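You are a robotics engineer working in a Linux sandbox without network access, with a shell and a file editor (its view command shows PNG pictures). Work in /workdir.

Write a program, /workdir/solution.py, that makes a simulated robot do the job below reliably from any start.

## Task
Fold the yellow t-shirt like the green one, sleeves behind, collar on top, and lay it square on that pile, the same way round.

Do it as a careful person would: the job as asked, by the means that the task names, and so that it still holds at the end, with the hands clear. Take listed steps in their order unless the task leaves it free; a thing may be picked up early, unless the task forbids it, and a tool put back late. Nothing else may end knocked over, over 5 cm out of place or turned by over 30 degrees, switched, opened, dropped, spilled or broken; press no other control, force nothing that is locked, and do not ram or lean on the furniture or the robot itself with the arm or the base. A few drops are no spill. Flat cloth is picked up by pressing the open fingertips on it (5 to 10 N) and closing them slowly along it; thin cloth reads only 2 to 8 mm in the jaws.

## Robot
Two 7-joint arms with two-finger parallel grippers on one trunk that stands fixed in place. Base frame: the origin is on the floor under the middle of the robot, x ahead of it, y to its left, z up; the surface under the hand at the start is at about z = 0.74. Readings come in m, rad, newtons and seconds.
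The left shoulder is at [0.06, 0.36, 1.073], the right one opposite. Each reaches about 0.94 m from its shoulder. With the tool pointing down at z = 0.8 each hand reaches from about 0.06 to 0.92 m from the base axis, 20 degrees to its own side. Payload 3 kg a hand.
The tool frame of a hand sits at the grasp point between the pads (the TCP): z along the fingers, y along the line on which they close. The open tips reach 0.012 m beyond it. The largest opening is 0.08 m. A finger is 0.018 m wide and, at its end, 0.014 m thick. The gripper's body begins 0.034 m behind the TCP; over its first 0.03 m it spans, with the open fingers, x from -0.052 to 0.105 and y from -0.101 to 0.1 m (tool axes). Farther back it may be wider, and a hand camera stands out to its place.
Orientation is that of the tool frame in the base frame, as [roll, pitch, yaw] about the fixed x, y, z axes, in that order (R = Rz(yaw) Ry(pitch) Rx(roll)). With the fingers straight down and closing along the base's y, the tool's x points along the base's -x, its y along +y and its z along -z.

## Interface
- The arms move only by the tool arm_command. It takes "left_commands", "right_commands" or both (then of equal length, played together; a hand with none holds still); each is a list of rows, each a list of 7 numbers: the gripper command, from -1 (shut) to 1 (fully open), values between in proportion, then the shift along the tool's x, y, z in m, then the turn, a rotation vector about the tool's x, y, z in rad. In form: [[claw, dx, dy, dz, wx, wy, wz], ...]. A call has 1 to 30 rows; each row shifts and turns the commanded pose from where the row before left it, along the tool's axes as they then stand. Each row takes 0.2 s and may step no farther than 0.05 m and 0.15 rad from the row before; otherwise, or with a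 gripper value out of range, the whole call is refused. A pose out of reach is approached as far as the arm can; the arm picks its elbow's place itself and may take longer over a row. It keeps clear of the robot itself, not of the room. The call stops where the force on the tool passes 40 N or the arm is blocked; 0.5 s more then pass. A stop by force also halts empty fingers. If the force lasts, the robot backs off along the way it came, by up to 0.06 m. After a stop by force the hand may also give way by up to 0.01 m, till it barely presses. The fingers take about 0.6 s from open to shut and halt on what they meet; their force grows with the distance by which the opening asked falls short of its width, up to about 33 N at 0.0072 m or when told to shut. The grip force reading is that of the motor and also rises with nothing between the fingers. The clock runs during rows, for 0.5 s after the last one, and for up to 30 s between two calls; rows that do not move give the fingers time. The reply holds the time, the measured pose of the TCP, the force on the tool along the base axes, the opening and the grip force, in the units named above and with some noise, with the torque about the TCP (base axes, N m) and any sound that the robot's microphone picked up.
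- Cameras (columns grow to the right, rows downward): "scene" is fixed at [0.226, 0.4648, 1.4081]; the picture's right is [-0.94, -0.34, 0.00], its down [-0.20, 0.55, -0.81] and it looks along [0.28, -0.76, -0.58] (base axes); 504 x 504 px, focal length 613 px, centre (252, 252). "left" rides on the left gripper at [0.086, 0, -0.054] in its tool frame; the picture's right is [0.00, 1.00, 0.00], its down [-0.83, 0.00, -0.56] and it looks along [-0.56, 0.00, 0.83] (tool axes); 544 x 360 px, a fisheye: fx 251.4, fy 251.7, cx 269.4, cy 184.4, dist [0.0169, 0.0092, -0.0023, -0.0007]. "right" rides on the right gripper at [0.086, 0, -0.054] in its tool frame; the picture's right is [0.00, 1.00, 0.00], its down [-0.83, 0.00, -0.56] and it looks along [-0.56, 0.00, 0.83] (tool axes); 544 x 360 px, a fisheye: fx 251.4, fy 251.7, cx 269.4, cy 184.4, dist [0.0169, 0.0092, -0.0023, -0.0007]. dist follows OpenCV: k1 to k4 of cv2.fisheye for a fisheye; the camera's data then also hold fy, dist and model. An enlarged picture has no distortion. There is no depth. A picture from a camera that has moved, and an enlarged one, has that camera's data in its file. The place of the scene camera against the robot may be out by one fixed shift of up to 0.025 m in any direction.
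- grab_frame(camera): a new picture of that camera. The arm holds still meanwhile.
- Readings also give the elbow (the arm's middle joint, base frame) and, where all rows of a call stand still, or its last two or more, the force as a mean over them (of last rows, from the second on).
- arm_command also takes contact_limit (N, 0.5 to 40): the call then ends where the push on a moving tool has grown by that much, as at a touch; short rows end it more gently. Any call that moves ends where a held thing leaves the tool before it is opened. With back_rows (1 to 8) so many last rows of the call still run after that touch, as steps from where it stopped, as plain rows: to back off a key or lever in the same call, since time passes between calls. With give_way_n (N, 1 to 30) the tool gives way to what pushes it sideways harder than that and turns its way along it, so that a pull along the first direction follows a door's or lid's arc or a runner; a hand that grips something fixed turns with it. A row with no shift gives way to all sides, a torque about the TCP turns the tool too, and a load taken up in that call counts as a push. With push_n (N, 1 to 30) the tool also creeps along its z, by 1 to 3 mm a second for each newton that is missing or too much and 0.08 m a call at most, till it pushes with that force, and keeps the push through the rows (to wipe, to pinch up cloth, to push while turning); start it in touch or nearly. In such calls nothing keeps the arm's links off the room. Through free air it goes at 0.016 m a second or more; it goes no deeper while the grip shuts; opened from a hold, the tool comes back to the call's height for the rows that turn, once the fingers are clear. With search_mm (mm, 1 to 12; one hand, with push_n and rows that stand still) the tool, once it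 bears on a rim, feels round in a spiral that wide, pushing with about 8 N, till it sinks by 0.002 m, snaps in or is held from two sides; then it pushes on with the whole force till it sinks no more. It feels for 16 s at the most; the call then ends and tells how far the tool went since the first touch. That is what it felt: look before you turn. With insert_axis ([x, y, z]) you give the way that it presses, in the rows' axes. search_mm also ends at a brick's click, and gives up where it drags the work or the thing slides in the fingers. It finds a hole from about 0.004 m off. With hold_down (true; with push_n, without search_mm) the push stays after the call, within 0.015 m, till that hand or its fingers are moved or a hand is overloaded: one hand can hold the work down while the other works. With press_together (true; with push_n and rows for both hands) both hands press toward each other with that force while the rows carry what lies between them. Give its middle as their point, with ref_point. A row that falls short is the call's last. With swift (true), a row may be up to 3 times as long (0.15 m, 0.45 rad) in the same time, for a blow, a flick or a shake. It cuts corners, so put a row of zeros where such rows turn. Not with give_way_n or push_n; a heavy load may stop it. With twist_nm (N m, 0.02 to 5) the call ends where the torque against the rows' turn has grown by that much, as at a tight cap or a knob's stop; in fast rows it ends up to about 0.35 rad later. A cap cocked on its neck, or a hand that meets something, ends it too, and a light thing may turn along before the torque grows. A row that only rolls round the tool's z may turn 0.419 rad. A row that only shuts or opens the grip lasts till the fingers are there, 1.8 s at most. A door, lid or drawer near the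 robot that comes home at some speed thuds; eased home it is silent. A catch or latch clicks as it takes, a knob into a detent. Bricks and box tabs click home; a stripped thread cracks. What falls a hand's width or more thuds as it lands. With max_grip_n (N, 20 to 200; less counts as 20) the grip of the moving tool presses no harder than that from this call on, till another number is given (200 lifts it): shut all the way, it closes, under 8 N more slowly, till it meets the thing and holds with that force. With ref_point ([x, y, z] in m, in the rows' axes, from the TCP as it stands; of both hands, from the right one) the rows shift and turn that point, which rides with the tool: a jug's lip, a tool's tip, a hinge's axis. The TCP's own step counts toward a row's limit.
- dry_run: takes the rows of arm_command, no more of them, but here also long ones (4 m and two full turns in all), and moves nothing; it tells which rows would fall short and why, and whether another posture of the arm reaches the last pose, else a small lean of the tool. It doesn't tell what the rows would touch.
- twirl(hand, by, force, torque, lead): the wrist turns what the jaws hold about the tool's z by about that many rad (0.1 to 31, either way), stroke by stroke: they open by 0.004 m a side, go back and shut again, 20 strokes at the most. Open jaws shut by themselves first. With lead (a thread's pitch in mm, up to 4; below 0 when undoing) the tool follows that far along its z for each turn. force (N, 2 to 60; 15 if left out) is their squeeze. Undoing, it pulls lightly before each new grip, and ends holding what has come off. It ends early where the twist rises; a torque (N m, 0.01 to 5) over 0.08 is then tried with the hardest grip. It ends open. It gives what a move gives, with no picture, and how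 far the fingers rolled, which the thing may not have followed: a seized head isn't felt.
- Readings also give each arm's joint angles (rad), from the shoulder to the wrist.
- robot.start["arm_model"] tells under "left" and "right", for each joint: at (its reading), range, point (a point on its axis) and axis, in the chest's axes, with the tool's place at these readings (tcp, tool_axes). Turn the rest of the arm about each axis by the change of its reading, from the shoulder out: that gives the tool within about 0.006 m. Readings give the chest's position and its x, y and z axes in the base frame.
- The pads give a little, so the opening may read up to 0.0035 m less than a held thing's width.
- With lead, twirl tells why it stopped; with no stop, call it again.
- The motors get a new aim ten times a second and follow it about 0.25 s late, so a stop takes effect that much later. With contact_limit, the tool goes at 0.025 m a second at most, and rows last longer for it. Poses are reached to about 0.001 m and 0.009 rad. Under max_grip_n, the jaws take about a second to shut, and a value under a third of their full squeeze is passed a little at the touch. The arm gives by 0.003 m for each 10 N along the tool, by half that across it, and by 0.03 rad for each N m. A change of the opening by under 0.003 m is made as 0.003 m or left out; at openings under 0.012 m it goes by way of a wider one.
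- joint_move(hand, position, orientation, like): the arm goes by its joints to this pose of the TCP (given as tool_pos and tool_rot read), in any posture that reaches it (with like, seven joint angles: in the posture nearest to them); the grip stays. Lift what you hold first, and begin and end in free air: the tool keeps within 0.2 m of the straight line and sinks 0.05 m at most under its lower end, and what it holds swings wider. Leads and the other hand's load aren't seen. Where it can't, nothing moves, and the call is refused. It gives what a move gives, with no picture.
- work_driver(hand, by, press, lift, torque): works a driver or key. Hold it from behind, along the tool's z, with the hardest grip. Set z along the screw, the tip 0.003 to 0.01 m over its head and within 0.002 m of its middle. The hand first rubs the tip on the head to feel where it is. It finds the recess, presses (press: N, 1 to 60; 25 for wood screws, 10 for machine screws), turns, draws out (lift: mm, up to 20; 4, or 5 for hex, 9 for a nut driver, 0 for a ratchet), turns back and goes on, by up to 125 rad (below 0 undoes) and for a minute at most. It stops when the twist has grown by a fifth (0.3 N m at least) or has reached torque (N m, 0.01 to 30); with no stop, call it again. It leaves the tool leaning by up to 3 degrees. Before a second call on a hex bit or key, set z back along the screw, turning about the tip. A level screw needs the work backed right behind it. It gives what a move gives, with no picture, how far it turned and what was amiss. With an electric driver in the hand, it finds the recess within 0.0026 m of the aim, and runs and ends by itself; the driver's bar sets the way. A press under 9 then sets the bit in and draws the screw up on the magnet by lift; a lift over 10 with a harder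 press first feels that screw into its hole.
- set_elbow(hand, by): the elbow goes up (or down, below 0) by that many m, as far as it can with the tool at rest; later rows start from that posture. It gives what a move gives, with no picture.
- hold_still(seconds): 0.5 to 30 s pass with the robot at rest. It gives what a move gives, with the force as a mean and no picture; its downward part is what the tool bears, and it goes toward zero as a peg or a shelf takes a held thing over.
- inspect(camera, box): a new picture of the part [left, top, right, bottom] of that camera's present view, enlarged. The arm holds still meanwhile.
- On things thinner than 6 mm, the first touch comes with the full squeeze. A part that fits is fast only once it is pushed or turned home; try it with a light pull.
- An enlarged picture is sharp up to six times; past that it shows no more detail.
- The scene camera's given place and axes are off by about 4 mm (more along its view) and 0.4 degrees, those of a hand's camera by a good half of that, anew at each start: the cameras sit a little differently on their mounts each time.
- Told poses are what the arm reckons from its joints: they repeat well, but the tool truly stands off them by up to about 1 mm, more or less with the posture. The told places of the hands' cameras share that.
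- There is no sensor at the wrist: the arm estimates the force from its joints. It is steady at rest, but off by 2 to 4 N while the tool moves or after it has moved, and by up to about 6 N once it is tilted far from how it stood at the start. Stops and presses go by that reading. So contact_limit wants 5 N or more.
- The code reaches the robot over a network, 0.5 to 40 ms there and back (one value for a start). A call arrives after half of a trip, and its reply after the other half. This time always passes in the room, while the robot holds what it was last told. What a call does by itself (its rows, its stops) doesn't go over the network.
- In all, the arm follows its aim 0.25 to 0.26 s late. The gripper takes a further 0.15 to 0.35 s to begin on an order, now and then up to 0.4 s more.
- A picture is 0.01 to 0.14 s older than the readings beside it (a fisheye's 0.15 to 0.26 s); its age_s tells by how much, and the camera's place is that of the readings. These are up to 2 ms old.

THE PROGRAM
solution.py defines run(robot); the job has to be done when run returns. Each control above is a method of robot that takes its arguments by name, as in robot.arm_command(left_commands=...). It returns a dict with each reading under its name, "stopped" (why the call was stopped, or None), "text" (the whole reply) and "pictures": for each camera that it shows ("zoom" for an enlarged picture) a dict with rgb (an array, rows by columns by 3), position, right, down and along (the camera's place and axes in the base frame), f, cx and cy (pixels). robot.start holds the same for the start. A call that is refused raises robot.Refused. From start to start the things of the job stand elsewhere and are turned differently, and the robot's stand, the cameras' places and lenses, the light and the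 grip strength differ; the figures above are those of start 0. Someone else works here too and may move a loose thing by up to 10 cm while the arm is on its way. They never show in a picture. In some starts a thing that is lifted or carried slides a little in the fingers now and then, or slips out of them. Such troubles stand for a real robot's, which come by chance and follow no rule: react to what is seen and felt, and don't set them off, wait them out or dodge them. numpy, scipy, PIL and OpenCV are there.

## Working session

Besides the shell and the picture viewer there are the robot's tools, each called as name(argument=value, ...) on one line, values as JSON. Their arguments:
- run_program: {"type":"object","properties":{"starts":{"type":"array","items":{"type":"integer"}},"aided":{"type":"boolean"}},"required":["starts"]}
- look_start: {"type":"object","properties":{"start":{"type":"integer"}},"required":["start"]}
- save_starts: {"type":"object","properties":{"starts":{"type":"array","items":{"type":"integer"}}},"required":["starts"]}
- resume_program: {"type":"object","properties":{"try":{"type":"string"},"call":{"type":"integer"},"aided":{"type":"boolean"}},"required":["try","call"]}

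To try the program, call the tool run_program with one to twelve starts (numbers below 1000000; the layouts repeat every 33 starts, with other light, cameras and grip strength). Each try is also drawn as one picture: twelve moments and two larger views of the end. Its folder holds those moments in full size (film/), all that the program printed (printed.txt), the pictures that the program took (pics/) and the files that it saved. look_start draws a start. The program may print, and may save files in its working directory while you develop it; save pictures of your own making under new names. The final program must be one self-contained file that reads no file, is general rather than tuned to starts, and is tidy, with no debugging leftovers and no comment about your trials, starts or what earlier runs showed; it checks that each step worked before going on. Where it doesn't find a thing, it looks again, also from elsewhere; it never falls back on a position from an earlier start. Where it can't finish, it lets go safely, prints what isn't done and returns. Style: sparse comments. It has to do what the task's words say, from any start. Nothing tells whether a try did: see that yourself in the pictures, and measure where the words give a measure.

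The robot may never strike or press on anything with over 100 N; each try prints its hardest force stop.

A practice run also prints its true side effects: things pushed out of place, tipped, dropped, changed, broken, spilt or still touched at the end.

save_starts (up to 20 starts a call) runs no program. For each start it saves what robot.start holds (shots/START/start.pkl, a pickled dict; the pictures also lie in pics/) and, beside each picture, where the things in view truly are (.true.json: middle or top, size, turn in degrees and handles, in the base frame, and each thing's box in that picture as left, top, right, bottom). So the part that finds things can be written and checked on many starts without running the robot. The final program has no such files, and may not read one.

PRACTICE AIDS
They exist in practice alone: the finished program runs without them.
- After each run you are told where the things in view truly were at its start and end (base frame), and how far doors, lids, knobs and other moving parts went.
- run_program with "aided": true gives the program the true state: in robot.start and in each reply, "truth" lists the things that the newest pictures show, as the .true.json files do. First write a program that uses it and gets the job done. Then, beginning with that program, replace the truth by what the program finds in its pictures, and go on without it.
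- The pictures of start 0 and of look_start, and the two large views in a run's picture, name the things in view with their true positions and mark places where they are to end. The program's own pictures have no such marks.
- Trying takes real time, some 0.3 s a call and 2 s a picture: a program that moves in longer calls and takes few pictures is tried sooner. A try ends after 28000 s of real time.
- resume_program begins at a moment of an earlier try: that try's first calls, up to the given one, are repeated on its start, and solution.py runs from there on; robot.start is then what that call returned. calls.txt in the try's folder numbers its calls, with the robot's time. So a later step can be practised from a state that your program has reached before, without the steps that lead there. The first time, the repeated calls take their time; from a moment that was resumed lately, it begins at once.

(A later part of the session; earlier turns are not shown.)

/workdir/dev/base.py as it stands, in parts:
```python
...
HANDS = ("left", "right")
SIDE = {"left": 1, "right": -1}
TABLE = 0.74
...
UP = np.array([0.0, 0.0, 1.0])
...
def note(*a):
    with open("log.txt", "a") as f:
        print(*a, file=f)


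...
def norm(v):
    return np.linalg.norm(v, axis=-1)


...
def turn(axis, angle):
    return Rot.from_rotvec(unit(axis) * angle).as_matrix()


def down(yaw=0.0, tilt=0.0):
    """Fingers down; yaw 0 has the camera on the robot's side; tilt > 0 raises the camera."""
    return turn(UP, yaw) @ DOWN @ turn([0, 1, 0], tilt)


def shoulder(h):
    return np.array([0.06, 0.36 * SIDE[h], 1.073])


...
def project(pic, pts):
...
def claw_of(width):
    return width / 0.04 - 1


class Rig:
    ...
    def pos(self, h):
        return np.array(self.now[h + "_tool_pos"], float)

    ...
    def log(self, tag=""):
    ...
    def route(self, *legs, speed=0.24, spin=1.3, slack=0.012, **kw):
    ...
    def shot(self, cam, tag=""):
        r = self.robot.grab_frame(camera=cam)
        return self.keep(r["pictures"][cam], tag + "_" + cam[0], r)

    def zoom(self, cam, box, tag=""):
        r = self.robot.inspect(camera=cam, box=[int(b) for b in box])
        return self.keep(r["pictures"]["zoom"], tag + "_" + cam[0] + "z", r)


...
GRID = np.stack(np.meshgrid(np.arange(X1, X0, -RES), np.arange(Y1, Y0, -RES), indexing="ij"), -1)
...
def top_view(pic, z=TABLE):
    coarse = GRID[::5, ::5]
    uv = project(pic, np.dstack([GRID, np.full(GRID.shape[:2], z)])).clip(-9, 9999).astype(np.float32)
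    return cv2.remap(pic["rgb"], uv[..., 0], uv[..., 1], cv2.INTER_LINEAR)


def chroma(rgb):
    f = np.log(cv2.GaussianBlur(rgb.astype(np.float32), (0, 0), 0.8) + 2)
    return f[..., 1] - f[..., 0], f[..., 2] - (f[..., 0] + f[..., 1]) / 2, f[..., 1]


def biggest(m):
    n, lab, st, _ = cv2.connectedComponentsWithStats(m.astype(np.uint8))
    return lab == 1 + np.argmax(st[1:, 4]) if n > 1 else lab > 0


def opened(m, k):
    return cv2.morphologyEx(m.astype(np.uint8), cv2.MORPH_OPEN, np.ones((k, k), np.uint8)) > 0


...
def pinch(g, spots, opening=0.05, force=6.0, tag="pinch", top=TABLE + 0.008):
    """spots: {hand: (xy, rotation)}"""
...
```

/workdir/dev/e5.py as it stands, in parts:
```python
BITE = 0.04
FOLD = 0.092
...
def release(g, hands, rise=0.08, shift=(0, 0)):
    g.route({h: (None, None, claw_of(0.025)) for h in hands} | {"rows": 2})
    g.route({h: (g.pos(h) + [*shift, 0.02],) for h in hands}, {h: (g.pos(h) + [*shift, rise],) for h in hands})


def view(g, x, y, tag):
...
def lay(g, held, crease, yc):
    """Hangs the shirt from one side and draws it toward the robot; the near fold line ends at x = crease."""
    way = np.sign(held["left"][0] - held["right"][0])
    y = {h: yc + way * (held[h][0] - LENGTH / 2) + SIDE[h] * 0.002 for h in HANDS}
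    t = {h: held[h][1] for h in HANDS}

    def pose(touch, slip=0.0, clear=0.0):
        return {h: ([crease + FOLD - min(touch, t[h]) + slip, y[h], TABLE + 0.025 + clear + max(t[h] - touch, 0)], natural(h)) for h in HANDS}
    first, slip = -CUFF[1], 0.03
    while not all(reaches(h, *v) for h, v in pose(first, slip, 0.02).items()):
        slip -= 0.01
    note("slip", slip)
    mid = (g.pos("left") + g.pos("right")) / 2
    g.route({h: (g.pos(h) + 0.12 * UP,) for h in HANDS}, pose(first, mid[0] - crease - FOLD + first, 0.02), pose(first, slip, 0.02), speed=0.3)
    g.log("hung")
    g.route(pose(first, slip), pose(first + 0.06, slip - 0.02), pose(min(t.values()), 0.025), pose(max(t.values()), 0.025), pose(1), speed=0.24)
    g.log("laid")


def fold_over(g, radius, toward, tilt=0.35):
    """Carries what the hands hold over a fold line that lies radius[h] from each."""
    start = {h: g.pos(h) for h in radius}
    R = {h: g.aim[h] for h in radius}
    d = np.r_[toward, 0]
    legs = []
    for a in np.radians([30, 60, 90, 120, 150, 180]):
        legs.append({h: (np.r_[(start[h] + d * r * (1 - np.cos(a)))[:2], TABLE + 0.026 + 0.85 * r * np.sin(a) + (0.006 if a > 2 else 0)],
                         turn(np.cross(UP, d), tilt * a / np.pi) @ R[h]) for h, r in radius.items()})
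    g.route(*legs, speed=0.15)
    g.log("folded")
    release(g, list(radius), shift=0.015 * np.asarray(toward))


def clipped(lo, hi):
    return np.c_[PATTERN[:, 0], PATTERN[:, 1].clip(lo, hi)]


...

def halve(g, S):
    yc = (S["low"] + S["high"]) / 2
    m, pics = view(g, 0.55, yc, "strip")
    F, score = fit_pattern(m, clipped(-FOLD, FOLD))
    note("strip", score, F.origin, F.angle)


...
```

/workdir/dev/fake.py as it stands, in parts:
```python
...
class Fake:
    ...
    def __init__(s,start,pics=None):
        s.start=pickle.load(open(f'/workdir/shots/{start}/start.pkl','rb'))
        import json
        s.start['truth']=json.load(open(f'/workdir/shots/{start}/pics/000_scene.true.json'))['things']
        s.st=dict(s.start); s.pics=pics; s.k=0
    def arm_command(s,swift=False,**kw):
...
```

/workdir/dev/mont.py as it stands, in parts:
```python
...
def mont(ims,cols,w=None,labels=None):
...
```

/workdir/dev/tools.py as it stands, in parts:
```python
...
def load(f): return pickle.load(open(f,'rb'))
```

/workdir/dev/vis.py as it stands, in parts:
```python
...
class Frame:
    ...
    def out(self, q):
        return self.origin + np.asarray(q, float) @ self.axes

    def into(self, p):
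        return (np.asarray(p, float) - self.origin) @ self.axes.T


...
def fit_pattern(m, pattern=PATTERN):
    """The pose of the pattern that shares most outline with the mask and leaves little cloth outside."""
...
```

View /workdir/dev/m1.png

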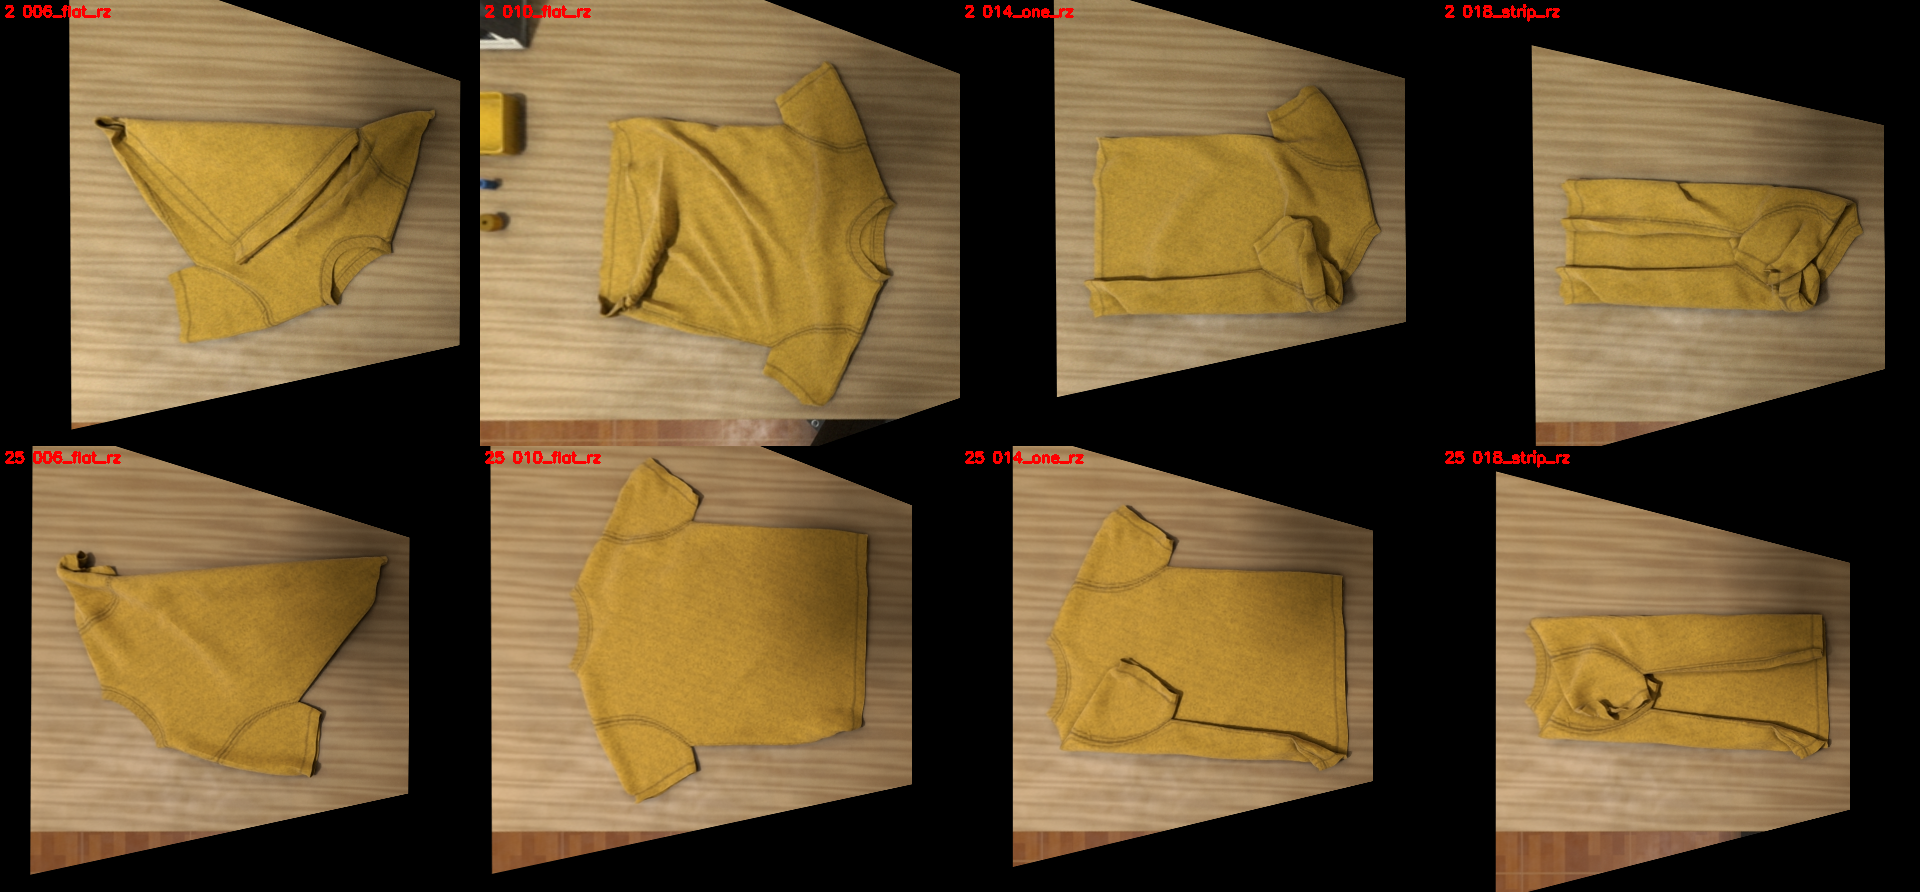

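View /workdir/runs/007_start2/film.png

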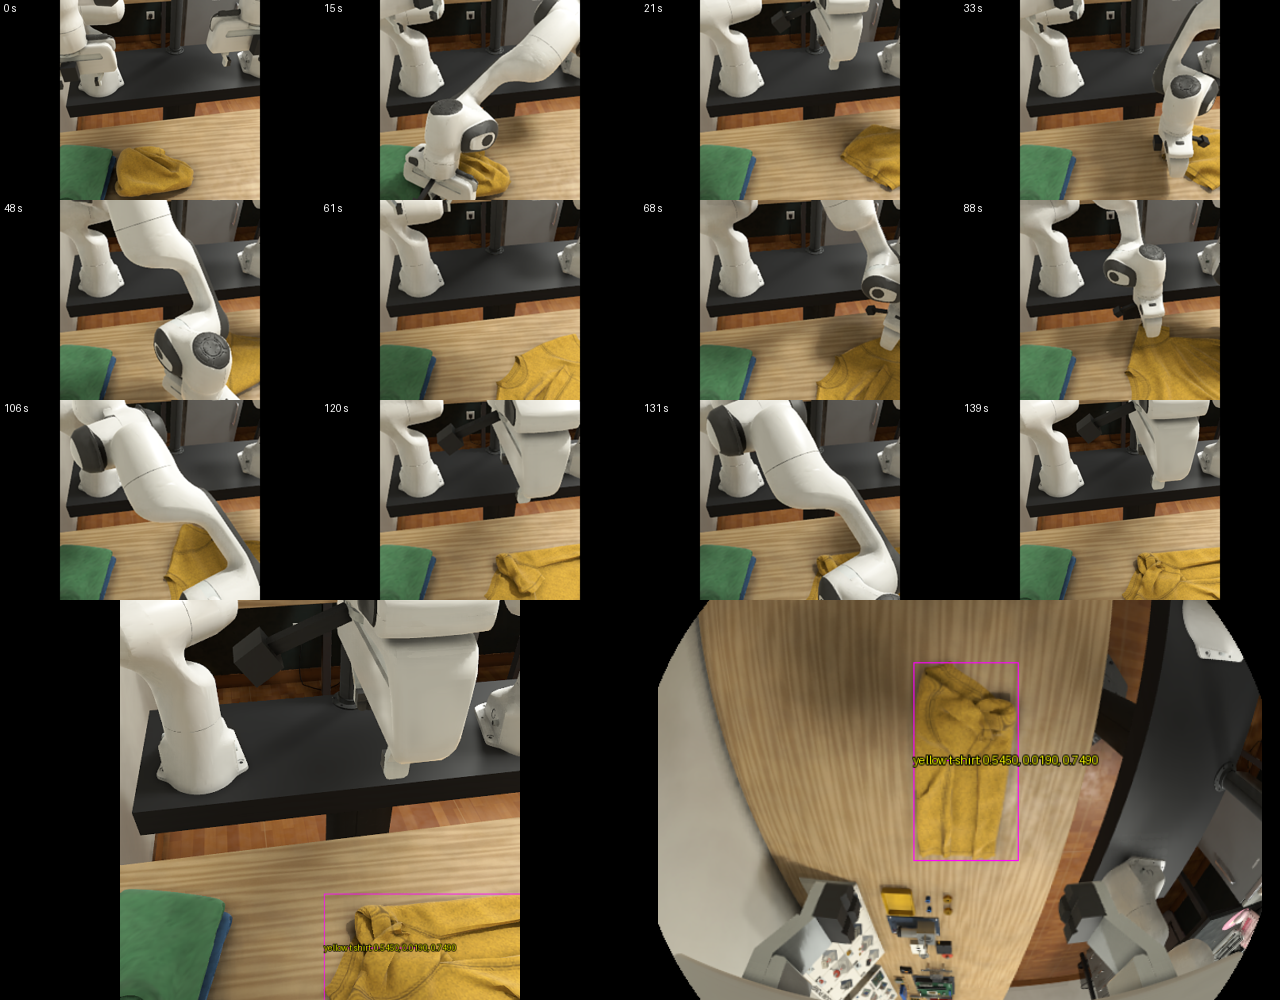

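```bash
cd /workdir; ls runs/007_start2/film; grep -v dry runs/007_start2/calls.txt | tr '\n' ';' | cut -c1-2500; echo; grep -v dry runs/008_start25/calls.txt | tail -8
```

```text
00_0s.png
01_15s.png
02_21s.png
03_33s.png
04_48s.png
05_61s.png
06_68s.png
07_88s.png
08_106s.png
09_120s.png
10_131s.png
11_139s.png
2 1.1 s arm_command;3 1.1 s grab_frame;4 1.1 s grab_frame;6 3.5 s arm_command;7 3.5 s grab_frame;9 5.5 s arm_command;11 7.0 s arm_command;12 15.5 s arm_command;14 21.2 s arm_command;15 21.2 s grab_frame;16 21.3 s inspect;18 22.5 s arm_command;20 23.4 s arm_command;22 25.3 s arm_command;24 26.8 s arm_command;26 29.1 s arm_command;27 33.4 s arm_command;29 40.4 s arm_command;30 40.4 s grab_frame;31 40.5 s inspect;33 42.6 s arm_command;35 44.2 s arm_command;36 47.5 s arm_command;38 51.2 s arm_command;40 54.9 s arm_command;42 56.1 s arm_command;44 57.0 s arm_command;46 59.3 s arm_command;48 61.4 s arm_command;49 61.4 s grab_frame;50 61.4 s grab_frame;52 63.6 s arm_command;53 63.6 s grab_frame;54 63.6 s grab_frame;55 63.7 s inspect;56 63.8 s inspect;58 65.6 s arm_command;60 67.9 s arm_command;61 79.6 s arm_command;63 84.0 s arm_command;65 88.0 s arm_command;67 89.4 s arm_command;69 90.5 s arm_command;71 92.1 s arm_command;72 92.1 s grab_frame;73 92.1 s grab_frame;74 92.1 s inspect;75 92.2 s inspect;77 94.1 s arm_command;79 95.8 s arm_command;80 106.1 s arm_command;82 108.9 s arm_command;84 113.0 s arm_command;86 116.4 s arm_command;88 117.8 s arm_command;90 118.9 s arm_command;92 120.2 s arm_command;93 120.2 s grab_frame;94 120.2 s grab_frame;95 120.3 s inspect;96 120.3 s inspect;98 122.0 s arm_command;100 123.6 s arm_command;101 130.9 s arm_command;103 134.4 s arm_command;105 135.3 s arm_command;107 136.6 s arm_command;109 138.6 s arm_command;110 138.6 s grab_frame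;111 138.7 s grab_frame;112 138.7 s inspect;113 138.8 s inspect;

118 153.8 s arm_command
120 154.8 s arm_command
122 156.0 s arm_command
124 157.9 s arm_command
125 158.0 s grab_frame
126 158.0 s grab_frame
127 158.1 s inspect
128 158.2 s inspect
```

```bash
cd /workdir; python3 - <<'E'
s=open('dev/e5.py').read()
s=s[:s.index('def halve')]
s=s.replace("def fold_over(g, radius, toward, tilt=0.35):","def fold_over(g, radius, toward, tilt=0.35, end=0.006):").replace("(0.006 if a > 2 else 0)","end * a / np.pi")
s=s.replace('''    g.log("hung")
''','''    g.log("hung")
    [g.shot(h, "hung") for h in HANDS]
''').replace('''    g.log("laid")
''','''    g.log("laid")
    [g.shot(h, "laid") for h in HANDS]
''')
s+='''def halve(g, S, two):
    yc = (S["low"] + S["high"]) / 2
    m, pics = view(g, 0.55, yc, "strip")
    F, score = fit_pattern(m, clipped(-FOLD, FOLD))
    Q = F.into(GRID[m])
    hem = Q[np.abs(Q[:, 1]) < 0.03, 0].max()
    t = Q[Q[:, 0] > hem - 0.04, 1]
    mid = (t.min() + t.max()) / 2
    note("strip", score, F.origin, F.angle, hem, t.min(), t.max())
    if two:
        P = F.out([[hem - 0.008, mid + k * 0.072] for k in (1, -1)])
        P = P[np.argsort(P[:, 0])]
        yaw = (F.angle % np.pi) - np.pi / 2
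        poses = {"right": (P[0], down(yaw)), "left": (P[1], down(yaw - np.pi))}
    else:
        p = F.out([hem - 0.008, mid])
        h = "left" if p[1] > yc else "right"
        poses = {h: (p, down((F.angle % np.pi) - np.pi / 2))}
        o = HANDS[h == "left"]
        g.route({o: ([0.35, SIDE[o] * 0.34, 1.2],)}, speed=0.45)
    if two:
        g.route({h: ([p[0] + SIDE[h] * 0.06, p[1], 1.0], R, claw_of(BITE)) for h, (p, R) in poses.items()}, speed=0.45, spin=2)
    g.route({h: ([*p, 0.88], R, claw_of(BITE)) for h, (p, R) in poses.items()}, speed=0.45, spin=2)
    pinch(g, poses, BITE, top=TABLE + 0.008)
    fold_over(g, {h: (hem - 0.028 - 0.056) / 2 for h in poses}, -F.axis, end=0.02)
    if two:
        g.route({h: (g.pos(h) + [SIDE[h] * 0.06, 0, 0.1],) for h in HANDS}, speed=0.45)
    return F


def find_pile(g, S):
    c = S["pile"]
    g.route({"right": ([c[0] - 0.1, max(c[1], S["wall"] + 0.2), 1.1], down())}, speed=0.45, spin=2)
    g.log("pile")
    pic = g.shot("right", "pile")
    uv = project(pic, np.array([[c[0] + a, c[1] + b, 0.78] for a in (-0.17, 0.17) for b in (-0.17, 0.17)]))
    pic = g.zoom("right", np.clip([*uv.min(0), *uv.max(0)], 0, [544, 360, 544, 360]), "pile")
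    gr, bl, lum = chroma(top_view(pic, 0.778))
    m = biggest(opened((gr > 0.2) & (bl < 0.25), 5))
    (x, y), size, a = cv2.minAreaRect(GRID[m].astype(np.float32) * 1000)
    a = np.radians(a + 90 * (size[1] > size[0]))
    a = (a + np.pi / 2) % np.pi - np.pi / 2
    note("pile", x, y, size, np.degrees(a))
    return Frame([x / 1000, y / 1000], a)


def stack(g, S, F):
    yc = (S["low"] + S["high"]) / 2
    m, pics = view(g, 0.55, yc, "packet")
    Q = F.into(GRID[m])
    mid = (np.percentile(Q[:, 1], 2) + np.percentile(Q[:, 1], 98)) / 2
    edge = Q[np.abs(Q[:, 1] - mid) < 0.03, 0].max()
    note("packet", Q.min(0), Q.max(0), edge, mid)
    g.route({"left": ([0.35, 0.42, 1.2],)}, speed=0.45)
    pile = find_pile(g, S)
    p = F.out([edge - 0.008, mid])
    R = down((F.angle % np.pi) - np.pi / 2)
    g.route({"right": ([*p, 0.88], R, claw_of(0.05))}, speed=0.45, spin=2)
    pinch(g, {"right": (p, R)}, 0.05, top=TABLE + 0.012)
    swing = (pile.angle - F.angle + np.pi) % (2 * np.pi) - np.pi
    R = turn(UP, swing) @ R
    top, size = 0.782, 0.229
    g.route({"right": ([*(p - 0.1 * F.axis), 0.9],)}, {"right": ([*(p - 0.18 * F.axis), top + size + 0.04],)}, speed=0.2)
    g.log("lifted")
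    g.route({"left": ([0.5, 0.42, 1.0], down(-np.pi / 2, 0.6))})
    g.shot("left", "lifted")
    g.shot("right", "lifted")
    g.route({"right": ([*pile.out([size / 2 + 0.01, 0]), top + size + 0.04], R)}, speed=0.25)
    g.log("over")
    g.shot("left", "over")
    g.shot("right", "over")
    g.route({"right": ([*pile.out([size / 2 + 0.01, 0]), top + size + 0.02],)}, {"right": ([*pile.out([size / 2 - 0.05, 0]), top + size - 0.01],)},
            {"right": ([*pile.out([-size / 2 + 0.03, 0]), top + 0.05],)}, {"right": ([*pile.out([-size / 2, 0]), top + 0.03],)}, speed=0.15)
    g.log("placed")
    release(g, ["right"])
    find_pile(g, S)


def body(g):
    clock = g.now["clock"]
    two = g.now["pictures"]["zoom"]["position"][1] > 0.1 if "zoom" in g.now.get("pictures", {}) else False
    if clock < 110:
        held = {"left": np.array([0.40, 0.1255]), "right": np.array([0.1186, 0.2152])}
        lay(g, held, 0.45, 0.0275)
        release(g, HANDS)
        view(g, 0.55, 0.03, "flat")
        return
    S = {'edge': 0.336, 'wall': -0.538, 'low': -0.279, 'high': 0.456, 'clear': 0.616, 'pile': [0.519, -0.384]}
    F = halve(g, S, two)
    stack(g, S, F)


def run(robot):
    g = Rig(robot)
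    try:
        body(g)
        print("done")
    except Trouble as e:
        print("trouble", e)
'''
open('dev/e6.py','w').write(s)
E
cat dev/base.py dev/vis.py dev/e6.py > solution.py
sed -i "s/        s.st=dict(s.start); s.pics/        s.start['clock']=float(os.environ.get('CLOCK',0)); s.st=dict(s.start); s.pics/" dev/fake.py
R=runs/008_start25; CLOCK=150 python3 dev/fake.py 25 $R/v015* $R/v016* $R/v017* $R/v018* $R/v015* $R/v016* $R/v017* $R/v018* $R/v002*
```

```text
   dry {'text': 'ok'}
strip t=151.3/0 | l [0.55  0.258 1.17 ] F[0.0, 0.0, 0.0] w0.08 | r [ 0.55  -0.082  1.17 ] F[0.0, 0.0, 0.0] w0.08 el -0.36
strip 0.6154800057411194 [0.56709168 0.29966272] 4.665396819087244 0.4319890757330559 -0.10037400752637647 0.10081445282608019
pinch near t=155.4/0 | l [0.35 0.34 1.2 ] F[0.0, 0.0, 0.0] w0.08 | r [ 0.547 -0.124  0.76 ] F[0.0, 0.0, 0.0] w0.04 el -0.36
pinch shut t=156.9/0 | l [0.35 0.34 1.2 ] F[0.0, 0.0, 0.0] w0.08 | r [ 0.547 -0.124  0.76 ] F[0.0, 0.0, 0.0] w0.004 el -0.36
     []
folded t=161.2/0 | l [0.35 0.34 1.2 ] F[0.0, 0.0, 0.0] w0.08 | r [0.564 0.224 0.786] F[0.0, 0.0, 0.0] w0.004 el -0.36
packet t=164.7/0 | l [0.55  0.258 1.17 ] F[0.0, 0.0, 0.0] w0.08 | r [ 0.55  -0.082  1.17 ] F[0.0, 0.0, 0.0] w0.08 el -0.36
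packet [-0.00329202 -0.10037401] [0.43412507 0.10081445] 0.4319890757330559 5.989136726448907e-05
pile t=167.1/0 | l [0.35 0.42 1.2 ] F[0.0, 0.0, 0.0] w0.08 | r [ 0.419 -0.338  1.1  ] F[0.0, 0.0, 0.0] w0.08 el -0.36
pile 511.23455810546875 -382.7432861328125 (177.99484252929688, 210.8547821044922) -4.864509582519552
pinch near t=169.9/1 | l [0.35 0.42 1.2 ] F[0.0, 0.0, 0.0] w0.08 | r [ 0.547 -0.124  0.764] F[0.0, 0.0, 0.0] w0.05 el -0.36
pinch shut t=171.4/1 | l [0.35 0.42 1.2 ] F[0.0, 0.0, 0.0] w0.08 | r [ 0.547 -0.124  0.764] F[0.0, 0.0, 0.0] w0.004 el -0.36
     []
lifted t=173.9/1 | l [0.35 0.42 1.2 ] F[0.0, 0.0, 0.0] w0.08 | r [0.556 0.056 1.051] F[0.0, 0.0, 0.0] w0.004 el -0.36
over t=178.1/1 | l [0.5  0.42 1.  ] F[0.0, 0.0, 0.0] w0.08 | r [ 0.635 -0.393  1.051] F[0.0, 0.0, 0.0] w0.004 el -0.36
placed t=181.4/1 | l [0.5  0.42 1.  ] F[0.0, 0.0, 0.0] w0.08 | r [ 0.397 -0.373  0.812] F[0.0, 0.0, 0.0] w0.004 el -0.36
pile t=184.7/1 | l [0.5  0.42 1.  ] F[0.0, 0.0, 0.0] w0.08 | r [ 0.419 -0.338  1.1  ] F[0.0, 0.0, 0.0] w0.025 el -0.36
pile 511.23455810546875 -382.7432861328125 (177.99484252929688, 210.8547821044922) -4.864509582519552
done
```

resume_program(try="008_start25", call=128)

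```text
start 25: the program ran to its end; ended at 201 s after 39 calls; force stops 0; side effects: small tee is still touched; picture: runs/009_start25/film.png
truly, at the start (base frame, m): yellow t-shirt middle [0.604, -0.041, 0.77], its own corners (two of the hem, then the upper outer ends) [[0.567, -0.044, 0.741], [0.553, 0.013, 0.742], [0.55, -0.029, 0.763], [0.635, -0.027, 0.741]], the middle of its top edge [0.609, 0.031, 0.743], 21% lying open; folded green t-shirt middle [0.519, -0.384, 0.771], turned -96.0 degrees; folded blue t-shirt middle [0.529, -0.387, 0.75], turned -99.0 degrees; scrap tray middle [0.768, 0.525, 0.751], turned -90.0 degrees
truly, at the end (base frame, m): yellow t-shirt middle [0.571, 0.243, 0.907], its own corners (two of the hem, then the upper outer ends) [[0.638, 0.29, 0.832], [0.519, 0.289, 0.836], [0.599, 0.233, 0.866], [0.601, 0.274, 0.794]], the middle of its top edge [0.591, 0.235, 0.804], 12% lying open
trouble the arms would meet
```

resume_program(try="008_start25", call=127)

```text
start 25: the program ran to its end; ended at 161 s after 9 calls; force stops 0; side effects: none; picture: runs/010_start25/film.png
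truly, at the start (base frame, m): yellow t-shirt middle [0.604, -0.041, 0.77], its own corners (two of the hem, then the upper outer ends) [[0.567, -0.044, 0.741], [0.553, 0.013, 0.742], [0.55, -0.029, 0.763], [0.635, -0.027, 0.741]], the middle of its top edge [0.609, 0.031, 0.743], 21% lying open; folded green t-shirt middle [0.519, -0.384, 0.771], turned -96.0 degrees; folded blue t-shirt middle [0.529, -0.387, 0.75], turned -99.0 degrees; scrap tray middle [0.768, 0.525, 0.751], turned -90.0 degrees
truly, at the end (base frame, m): yellow t-shirt middle [0.56, 0.094, 0.747], its own corners (two of the hem, then the upper outer ends) [[0.604, -0.126, 0.761], [0.453, -0.108, 0.755], [0.596, 0.186, 0.747], [0.529, 0.195, 0.767]], the middle of its top edge [0.58, 0.291, 0.742], 54% lying open; folded green t-shirt middle [0.519, -0.384, 0.771], turned -96.0 degrees; folded blue t-shirt middle [0.529, -0.387, 0.75], turned -99.0 degrees
trouble the arms would meet
```

resume_program(try="007_start2", call=80)

```text
start 2: the program ran to its end; ended at 118 s after 18 calls; force stops 0; side effects: none; picture: runs/011_start2/film.png
truly, at the start (base frame, m): yellow t-shirt middle [0.502, -0.221, 0.77], its own corners (two of the hem, then the upper outer ends) [[0.47, -0.203, 0.741], [0.49, -0.148, 0.742], [0.465, -0.181, 0.763], [0.535, -0.227, 0.741]], the middle of its top edge [0.547, -0.165, 0.743], 21% lying open; folded green t-shirt middle [0.493, -0.422, 0.771], turned -106.0 degrees; folded blue t-shirt middle [0.503, -0.422, 0.75], turned -109.0 degrees
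truly, at the end (base frame, m): yellow t-shirt middle [0.545, 0.012, 0.744], its own corners (two of the hem, then the upper outer ends) [[0.412, 0.24, 0.755], [0.685, 0.224, 0.742], [0.753, -0.08, 0.741], [0.328, -0.065, 0.76]], the middle of its top edge [0.532, -0.179, 0.743], 93% lying open
done
```

```bash
cd /workdir; for r in 009_start25 010_start25 011_start2; do grep -v truth runs/$r/log.txt | cut -c1-260; done; grep -v dry runs/009_start25/calls.txt | tail -22 | tr '\n' ';'; python3 - <<'E'
from dev.tools import *
ims=[];lab=[]
for f in sorted(glob.glob('runs/009_start25/v*packet*z.pkl'))+sorted(glob.glob('runs/009_start25/v*pile*z.pkl'))+sorted(glob.glob('runs/011_start2/v*.pkl')):
    if 'flat' in f and 'z' not in f: continue
    im=load(f)['rgb']; c=np.zeros((544,544,3),np.uint8); c[:im.shape[0],:im.shape[1]]=im
    ims.append(c[...,::-1].copy()); lab.append(f[5:])
cv2.imwrite('dev/m1.png',mont(ims,3,544,lab))
E
```

```text
   dry {'stopped': None, 'text': 'every row is in reach', 'every row is in reach': ''}
strip t=159.0/6 | l [0.55 0.26 1.17] F[-2.5, -0.7, 2.2] w0.0795 | r [ 0.55  -0.081  1.17 ] F[-0.7, -0.2, -0.1] w0.0799 el -0.32
strip 0.6022669672966003 [0.5671987  0.29793444] 4.664577164964909 0.4322628279149404 -0.10023493473527649 0.1009703198824242
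pinch near t=163.8/14 | l [0.35  0.339 1.2  ] F[-1.5, -1.0, 0.8] w0.0795 | r [ 0.548 -0.125  0.76 ] F[0.1, 1.3, 1.0] w0.04 el -0.23
pinch shut t=175.7/129 | l [0.35  0.339 1.2  ] F[-1.5, -1.0, 0.8] w0.0795 | r [ 0.548 -0.125  0.755] F[0.8, -0.1, 5.7] w0.0041 el -0.23
     []
folded t=180.3/169 | l [0.35  0.339 1.2  ] F[-1.9, -1.9, -1.0] w0.0795 | r [0.564 0.223 0.782] F[1.2, -0.4, 2.5] w0.0041 el -0.09
packet t=185.6/198 | l [0.549 0.261 1.171] F[-3.5, -0.1, 1.5] w0.0795 | r [ 0.552 -0.08   1.169] F[-0.4, -0.5, -1.4] w0.0799 el -0.32
packet [ 0.0089193  -0.09743464] [0.25198097 0.09027417] 0.2491325906918237 -0.004062977540853212
pile t=189.5/203 | l [0.351 0.417 1.198] F[-3.7, 0.0, -0.7] w0.0795 | r [ 0.419 -0.338  1.1  ] F[0.9, 1.2, -0.4] w0.0799 el -0.41
pile 513.7487182617188 -382.70196533203125 (178.503662109375, 213.82276916503906) -4.864509582519552
pinch near t=194.6/222 | l [0.351 0.417 1.199] F[-4.1, -0.3, 1.4] w0.0795 | r [0.55  0.058 0.763] F[1.9, 0.0, 1.2] w0.05 el -0.19
pinch shut t=198.3/261 | l [0.35  0.417 1.199] F[-4.1, -0.2, 1.4] w0.0795 | r [0.551 0.058 0.757] F[0.0, 0.4, 6.0] w0.003 el -0.19
     []
lifted t=200.9/290 | l [0.351 0.418 1.199] F[-2.9, -0.9, 0.7] w0.0795 | r [0.56  0.239 1.047] F[0.4, 0.9, -1.8] w0.003 el -0.14
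   dry {'stopped': None, 'text': 'left hand would fall short: row 6 (row 6: the arm would meet the other arm; short by 0.041 m and 0.105 rad; no clear posture reaches the last pose from here; it does with the tool turned by [-0.192, -0.157, -0.105] rad about t
   dry {'stopped': None, 'text': 'every row is in reach', 'every row is in reach': ''}
strip t=158.9/6 | l [0.55 0.26 1.17] F[-1.9, -0.1, 3.0] w0.0795 | r [ 0.55  -0.081  1.17 ] F[-0.5, -0.4, 0.0] w0.0799 el -0.32
strip 0.594186544418335 [0.56421001 0.2976602 ] 4.67965297028533 0.4318285633577473 -0.10526211493763382 0.09767702367812546
   dry {'stopped': None, 'text': 'left hand would fall short: row 2 (row 2: the arm would meet the other arm; short by 0.057 m and 0.0 rad; another posture of the arm reaches the last pose)\nright hand would fall short: row 2 (row 2: the arm would meet the oth
slip 0.03
   dry {'stopped': None, 'text': 'every row is in reach', 'every row is in reach': ''}
hung t=109.0/24 | l [0.822 0.216 1.16 ] F[-0.7, -1.0, 0.5] w0.0025 | r [ 0.821 -0.071  1.248] F[0.0, -1.0, 0.1] w0.0045 el -0.27
laid t=113.2/61 | l [0.418 0.214 0.763] F[1.2, 0.9, 1.2] w0.0025 | r [ 0.329 -0.068  0.763] F[-0.1, 0.0, 0.4] w0.0045 el -0.23
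flat t=117.4/93 | l [0.55 0.2  1.17] F[-1.2, 0.3, 0.2] w0.0801 | r [ 0.548 -0.14   1.171] F[0.7, -0.9, 0.6] w0.0801 el -0.34
133 159.2 s inspect;134 159.2 s inspect;136 160.6 s arm_command;138 162.2 s arm_command;140 163.8 s arm_command;141 175.7 s arm_command;143 180.3 s arm_command;145 181.8 s arm_command;147 183.1 s arm_command;149 185.6 s arm_command;150 185.7 s grab_frame;151 185.7 s grab_frame;152 185.8 s inspect;153 185.9 s inspect;155 187.9 s arm_command;157 189.5 s arm_command;158 189.5 s grab_frame;159 189.6 s inspect;161 192.2 s arm_command;163 194.6 s arm_command;164 198.3 s arm_command;166 200.9 s arm_command;
```

View /workdir/dev/m1.png

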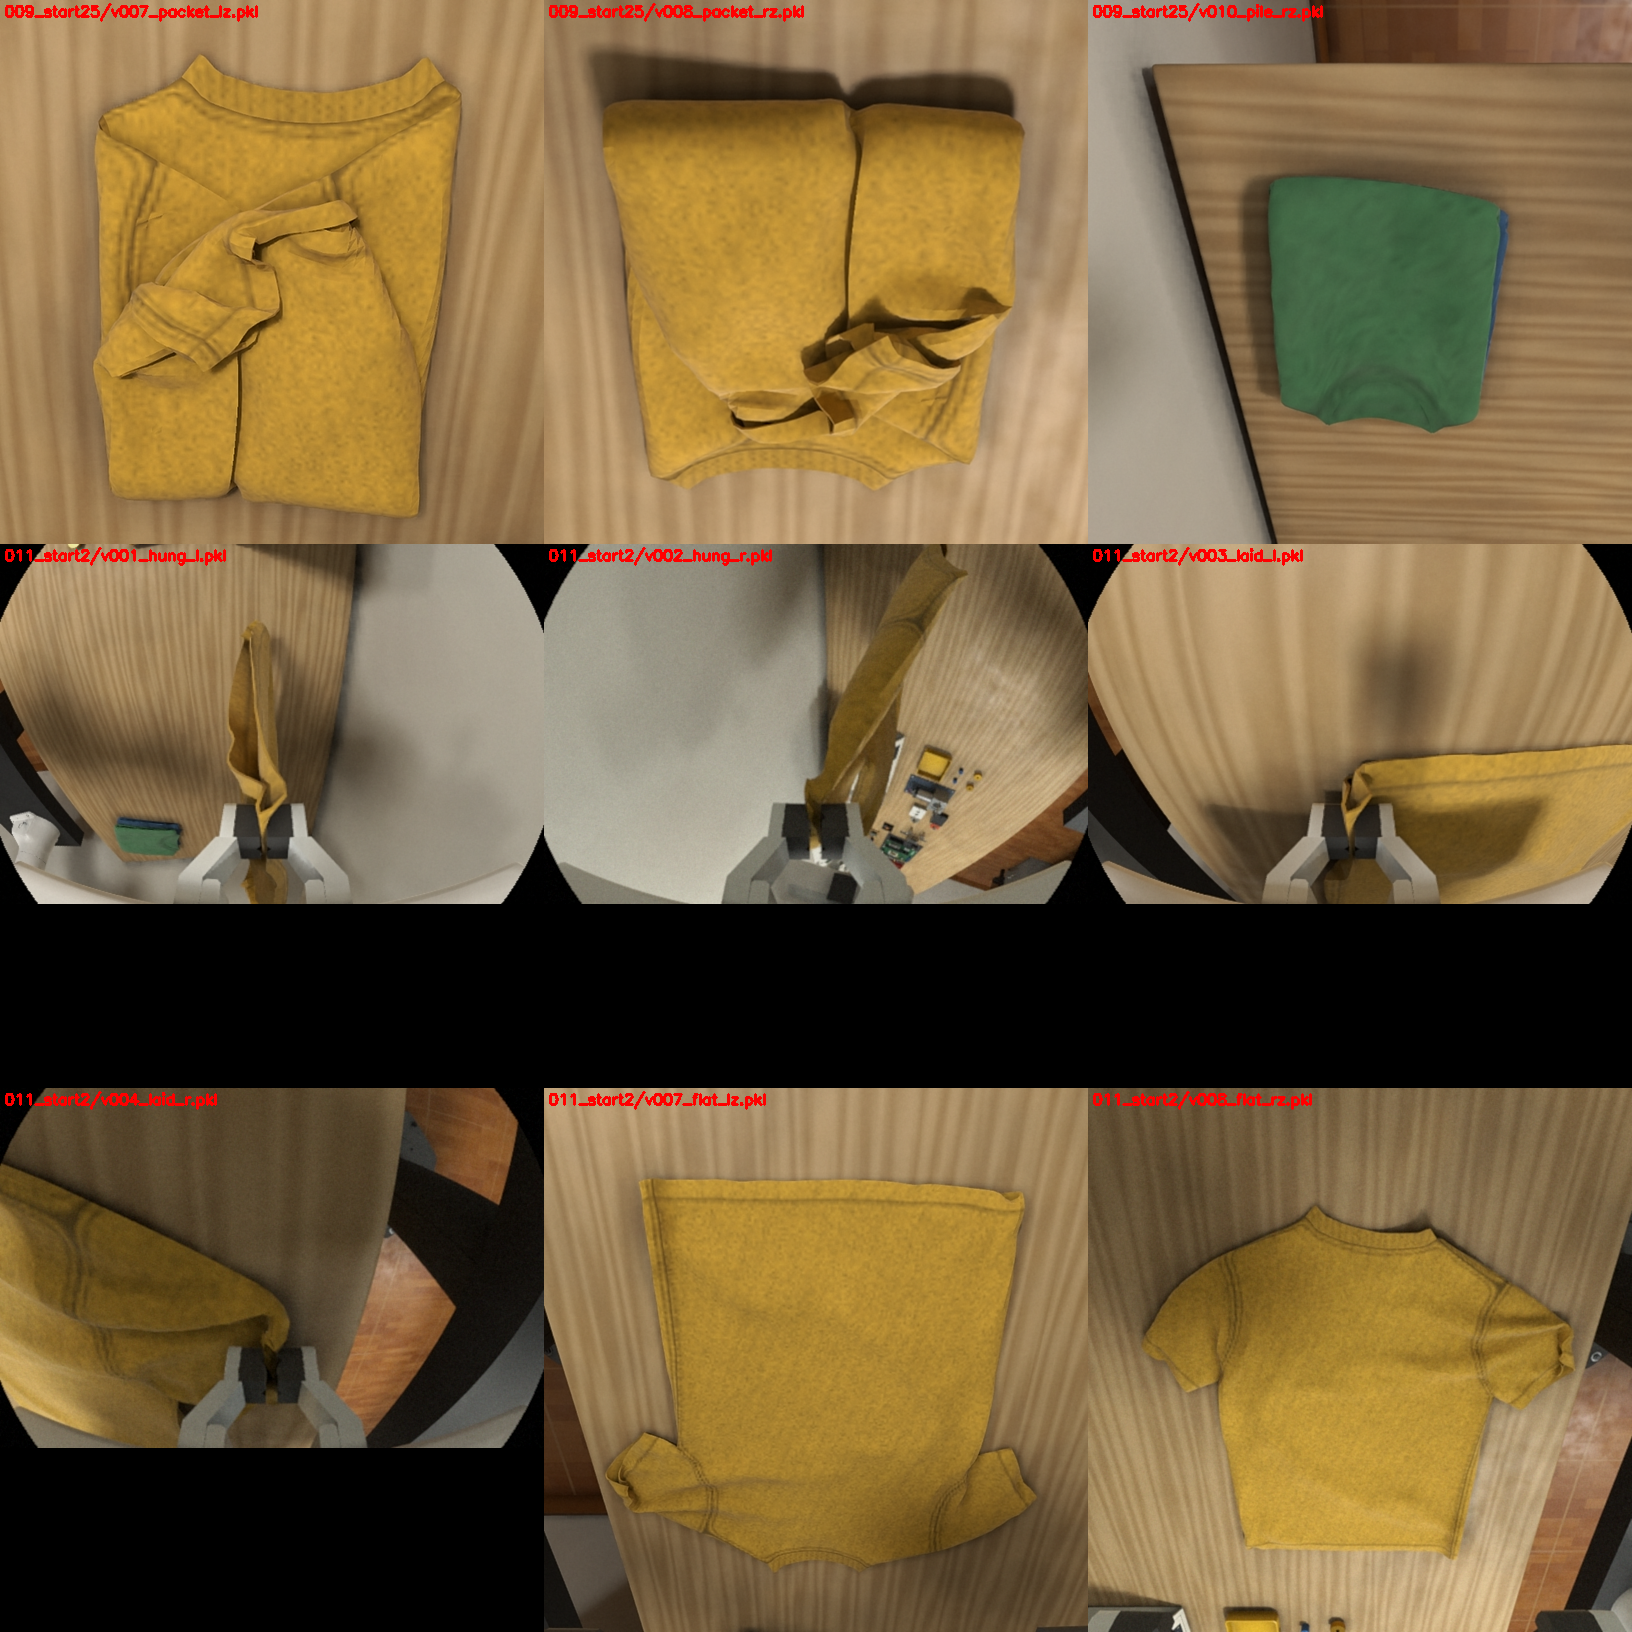

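View /workdir/runs/009_start25/film.png

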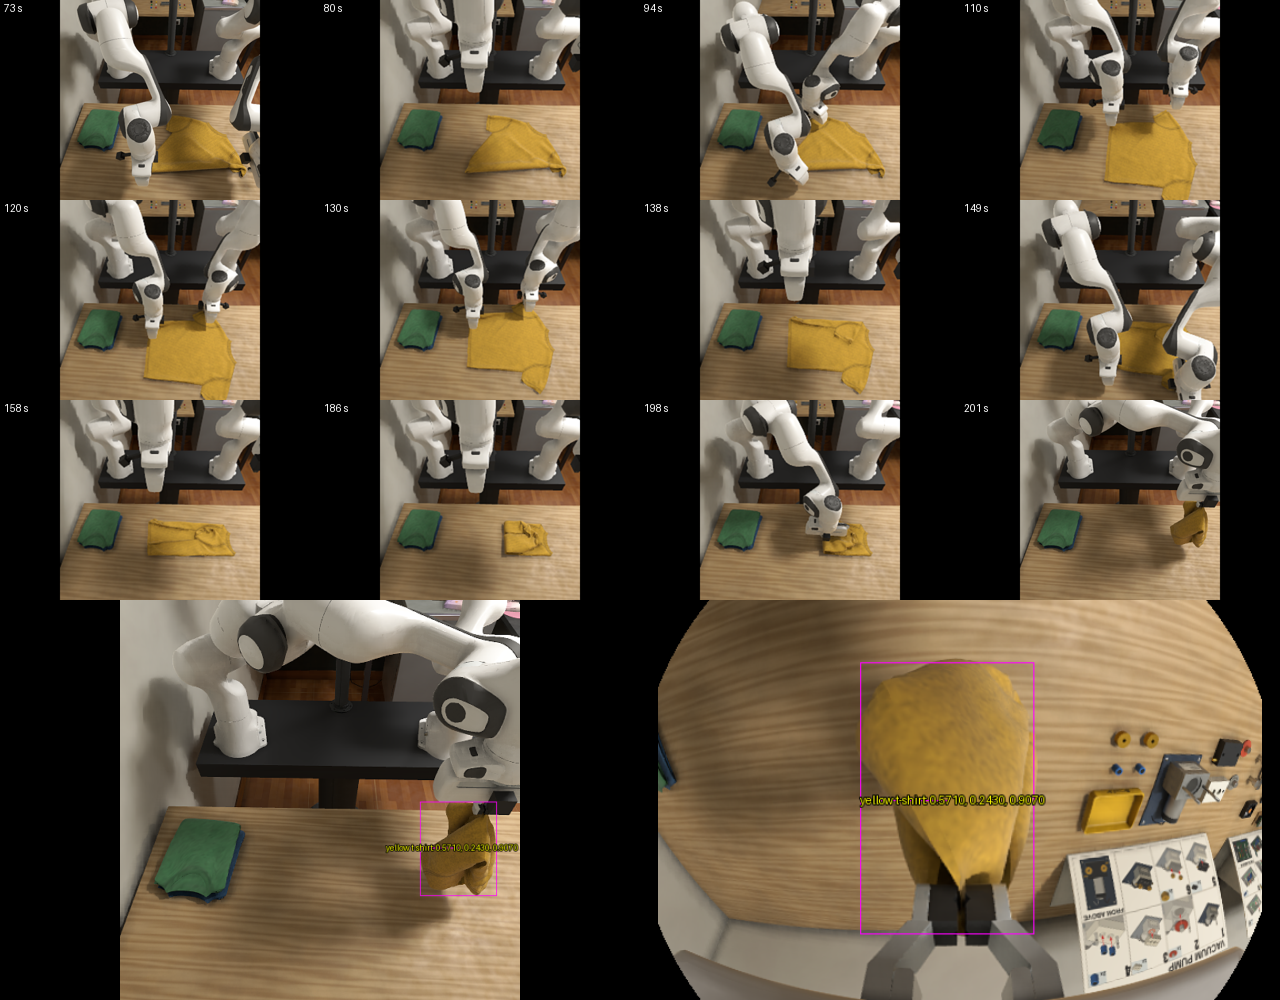

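```bash
cd /workdir; python3 - <<'E'
from dev.tools import *
import json
exec(open('dev/vis.py').read())
for s in range(33):
    T=[]
    for f in glob.glob(f'shots/{s}/pics/*.true.json'): T+=json.load(open(f))['things']
    G=[t for t in T if 'green' in t['name']]
    if not G: print(s,'-'); continue
    G=G[0]; F=Frame(G['centre'][:2],np.radians(G['yaw']+90))
    sh=shoulder('left')
    a=np.r_[F.out([0.115,0.075]),1.03]; b=np.r_[F.out([-0.115,0.075]),0.81]
    print(s,np.round(G['centre'][:2],2),G['yaw'],'start %.3f end %.3f'%(norm(a-sh),norm(b-sh)))
E
grep -h "would" runs/010_start25/log.txt | cut -c1-900
```

```text
0 [ 0.42 -0.33] -96.0 start 0.790 end 0.703
1 [ 0.64 -0.44] -56.0 start 0.926 end 0.953
2 [ 0.49 -0.42] -106.0 start 0.933 end 0.804
3 [ 0.52 -0.32] -71.0 start 0.792 end 0.774
4 [ 0.53 -0.33] -87.0 start 0.844 end 0.761
5 [ 0.57 -0.32] -74.0 start 0.834 end 0.788
6 [ 0.52 -0.36] -79.0 start 0.841 end 0.795
7 [ 0.54 -0.42] -71.0 start 0.881 end 0.867
8 [ 0.6  -0.38] -101.0 start 0.957 end 0.822
9 [ 0.54 -0.36] -117.0 start 0.938 end 0.774
10 [ 0.52 -0.33] -104.0 start 0.873 end 0.740
11 [ 0.54 -0.35] -79.0 start 0.846 end 0.792
12 [ 0.56 -0.37] -93.0 start 0.902 end 0.796
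13 [ 0.48 -0.39] -76.0 start 0.827 end 0.804
14 [ 0.71 -0.36] -112.0 start 1.048 end 0.874
15 [ 0.5  -0.32] -99.0 start 0.844 end 0.727
16 [ 0.52 -0.3 ] -105.0 start 0.854 end 0.716
17 [ 0.45 -0.42] -106.0 start 0.904 end 0.784
18 [ 0.75 -0.38] -100.0 start 1.070 end 0.916
19 [ 0.56 -0.31] -111.0 start 0.899 end 0.742
20 [ 0.52 -0.37] -110.0 start 0.920 end 0.774
21 [ 0.44 -0.4 ] -104.0 start 0.880 end 0.767
22 [ 0.42 -0.38] -107.0 start 0.858 end 0.738
23 [ 0.57 -0.38] -88.0 start 0.910 end 0.822
24 [ 0.59 -0.37] -103.0 start 0.953 end 0.813
25 [ 0.52 -0.38] -96.0 start 0.897 end 0.791
26 [ 0.46 -0.44] -83.0 start 0.872 end 0.832
27 [ 0.45 -0.39] -85.0 start 0.833 end 0.782
28 [ 0.61 -0.33] -114.0 start 0.963 end 0.796
29 [ 0.49 -0.32] -78.0 start 0.787 end 0.748
30 [ 0.59 -0.36] -73.0 start 0.878 end 0.837
31 [ 0.56 -0.42] -109.0 start 0.981 end 0.833
32 [ 0.59 -0.46] -67.0 start 0.927 end 0.922
   dry {'stopped': None, 'text': 'left hand would fall short: row 2 (row 2: the arm would meet the other arm; short by 0.057 m and 0.0 rad; another posture of the arm reaches the last pose)\nright hand would fall short: row 2 (row 2: the arm would meet the other arm; short by 0.057 m and 0.0 rad; another posture of the arm reaches the last pose)', 'left hand would fall short': 'row 2 (row 2: the arm would meet the other arm; short by 0.057 m and 0.0 rad; another posture of the arm reaches the last pose)', 'right hand would fall short': 'row 2 (row 2: the arm would meet the other arm; short by 0.057 m and 0.0 rad; another posture of the arm reaches the last pose)'}
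```

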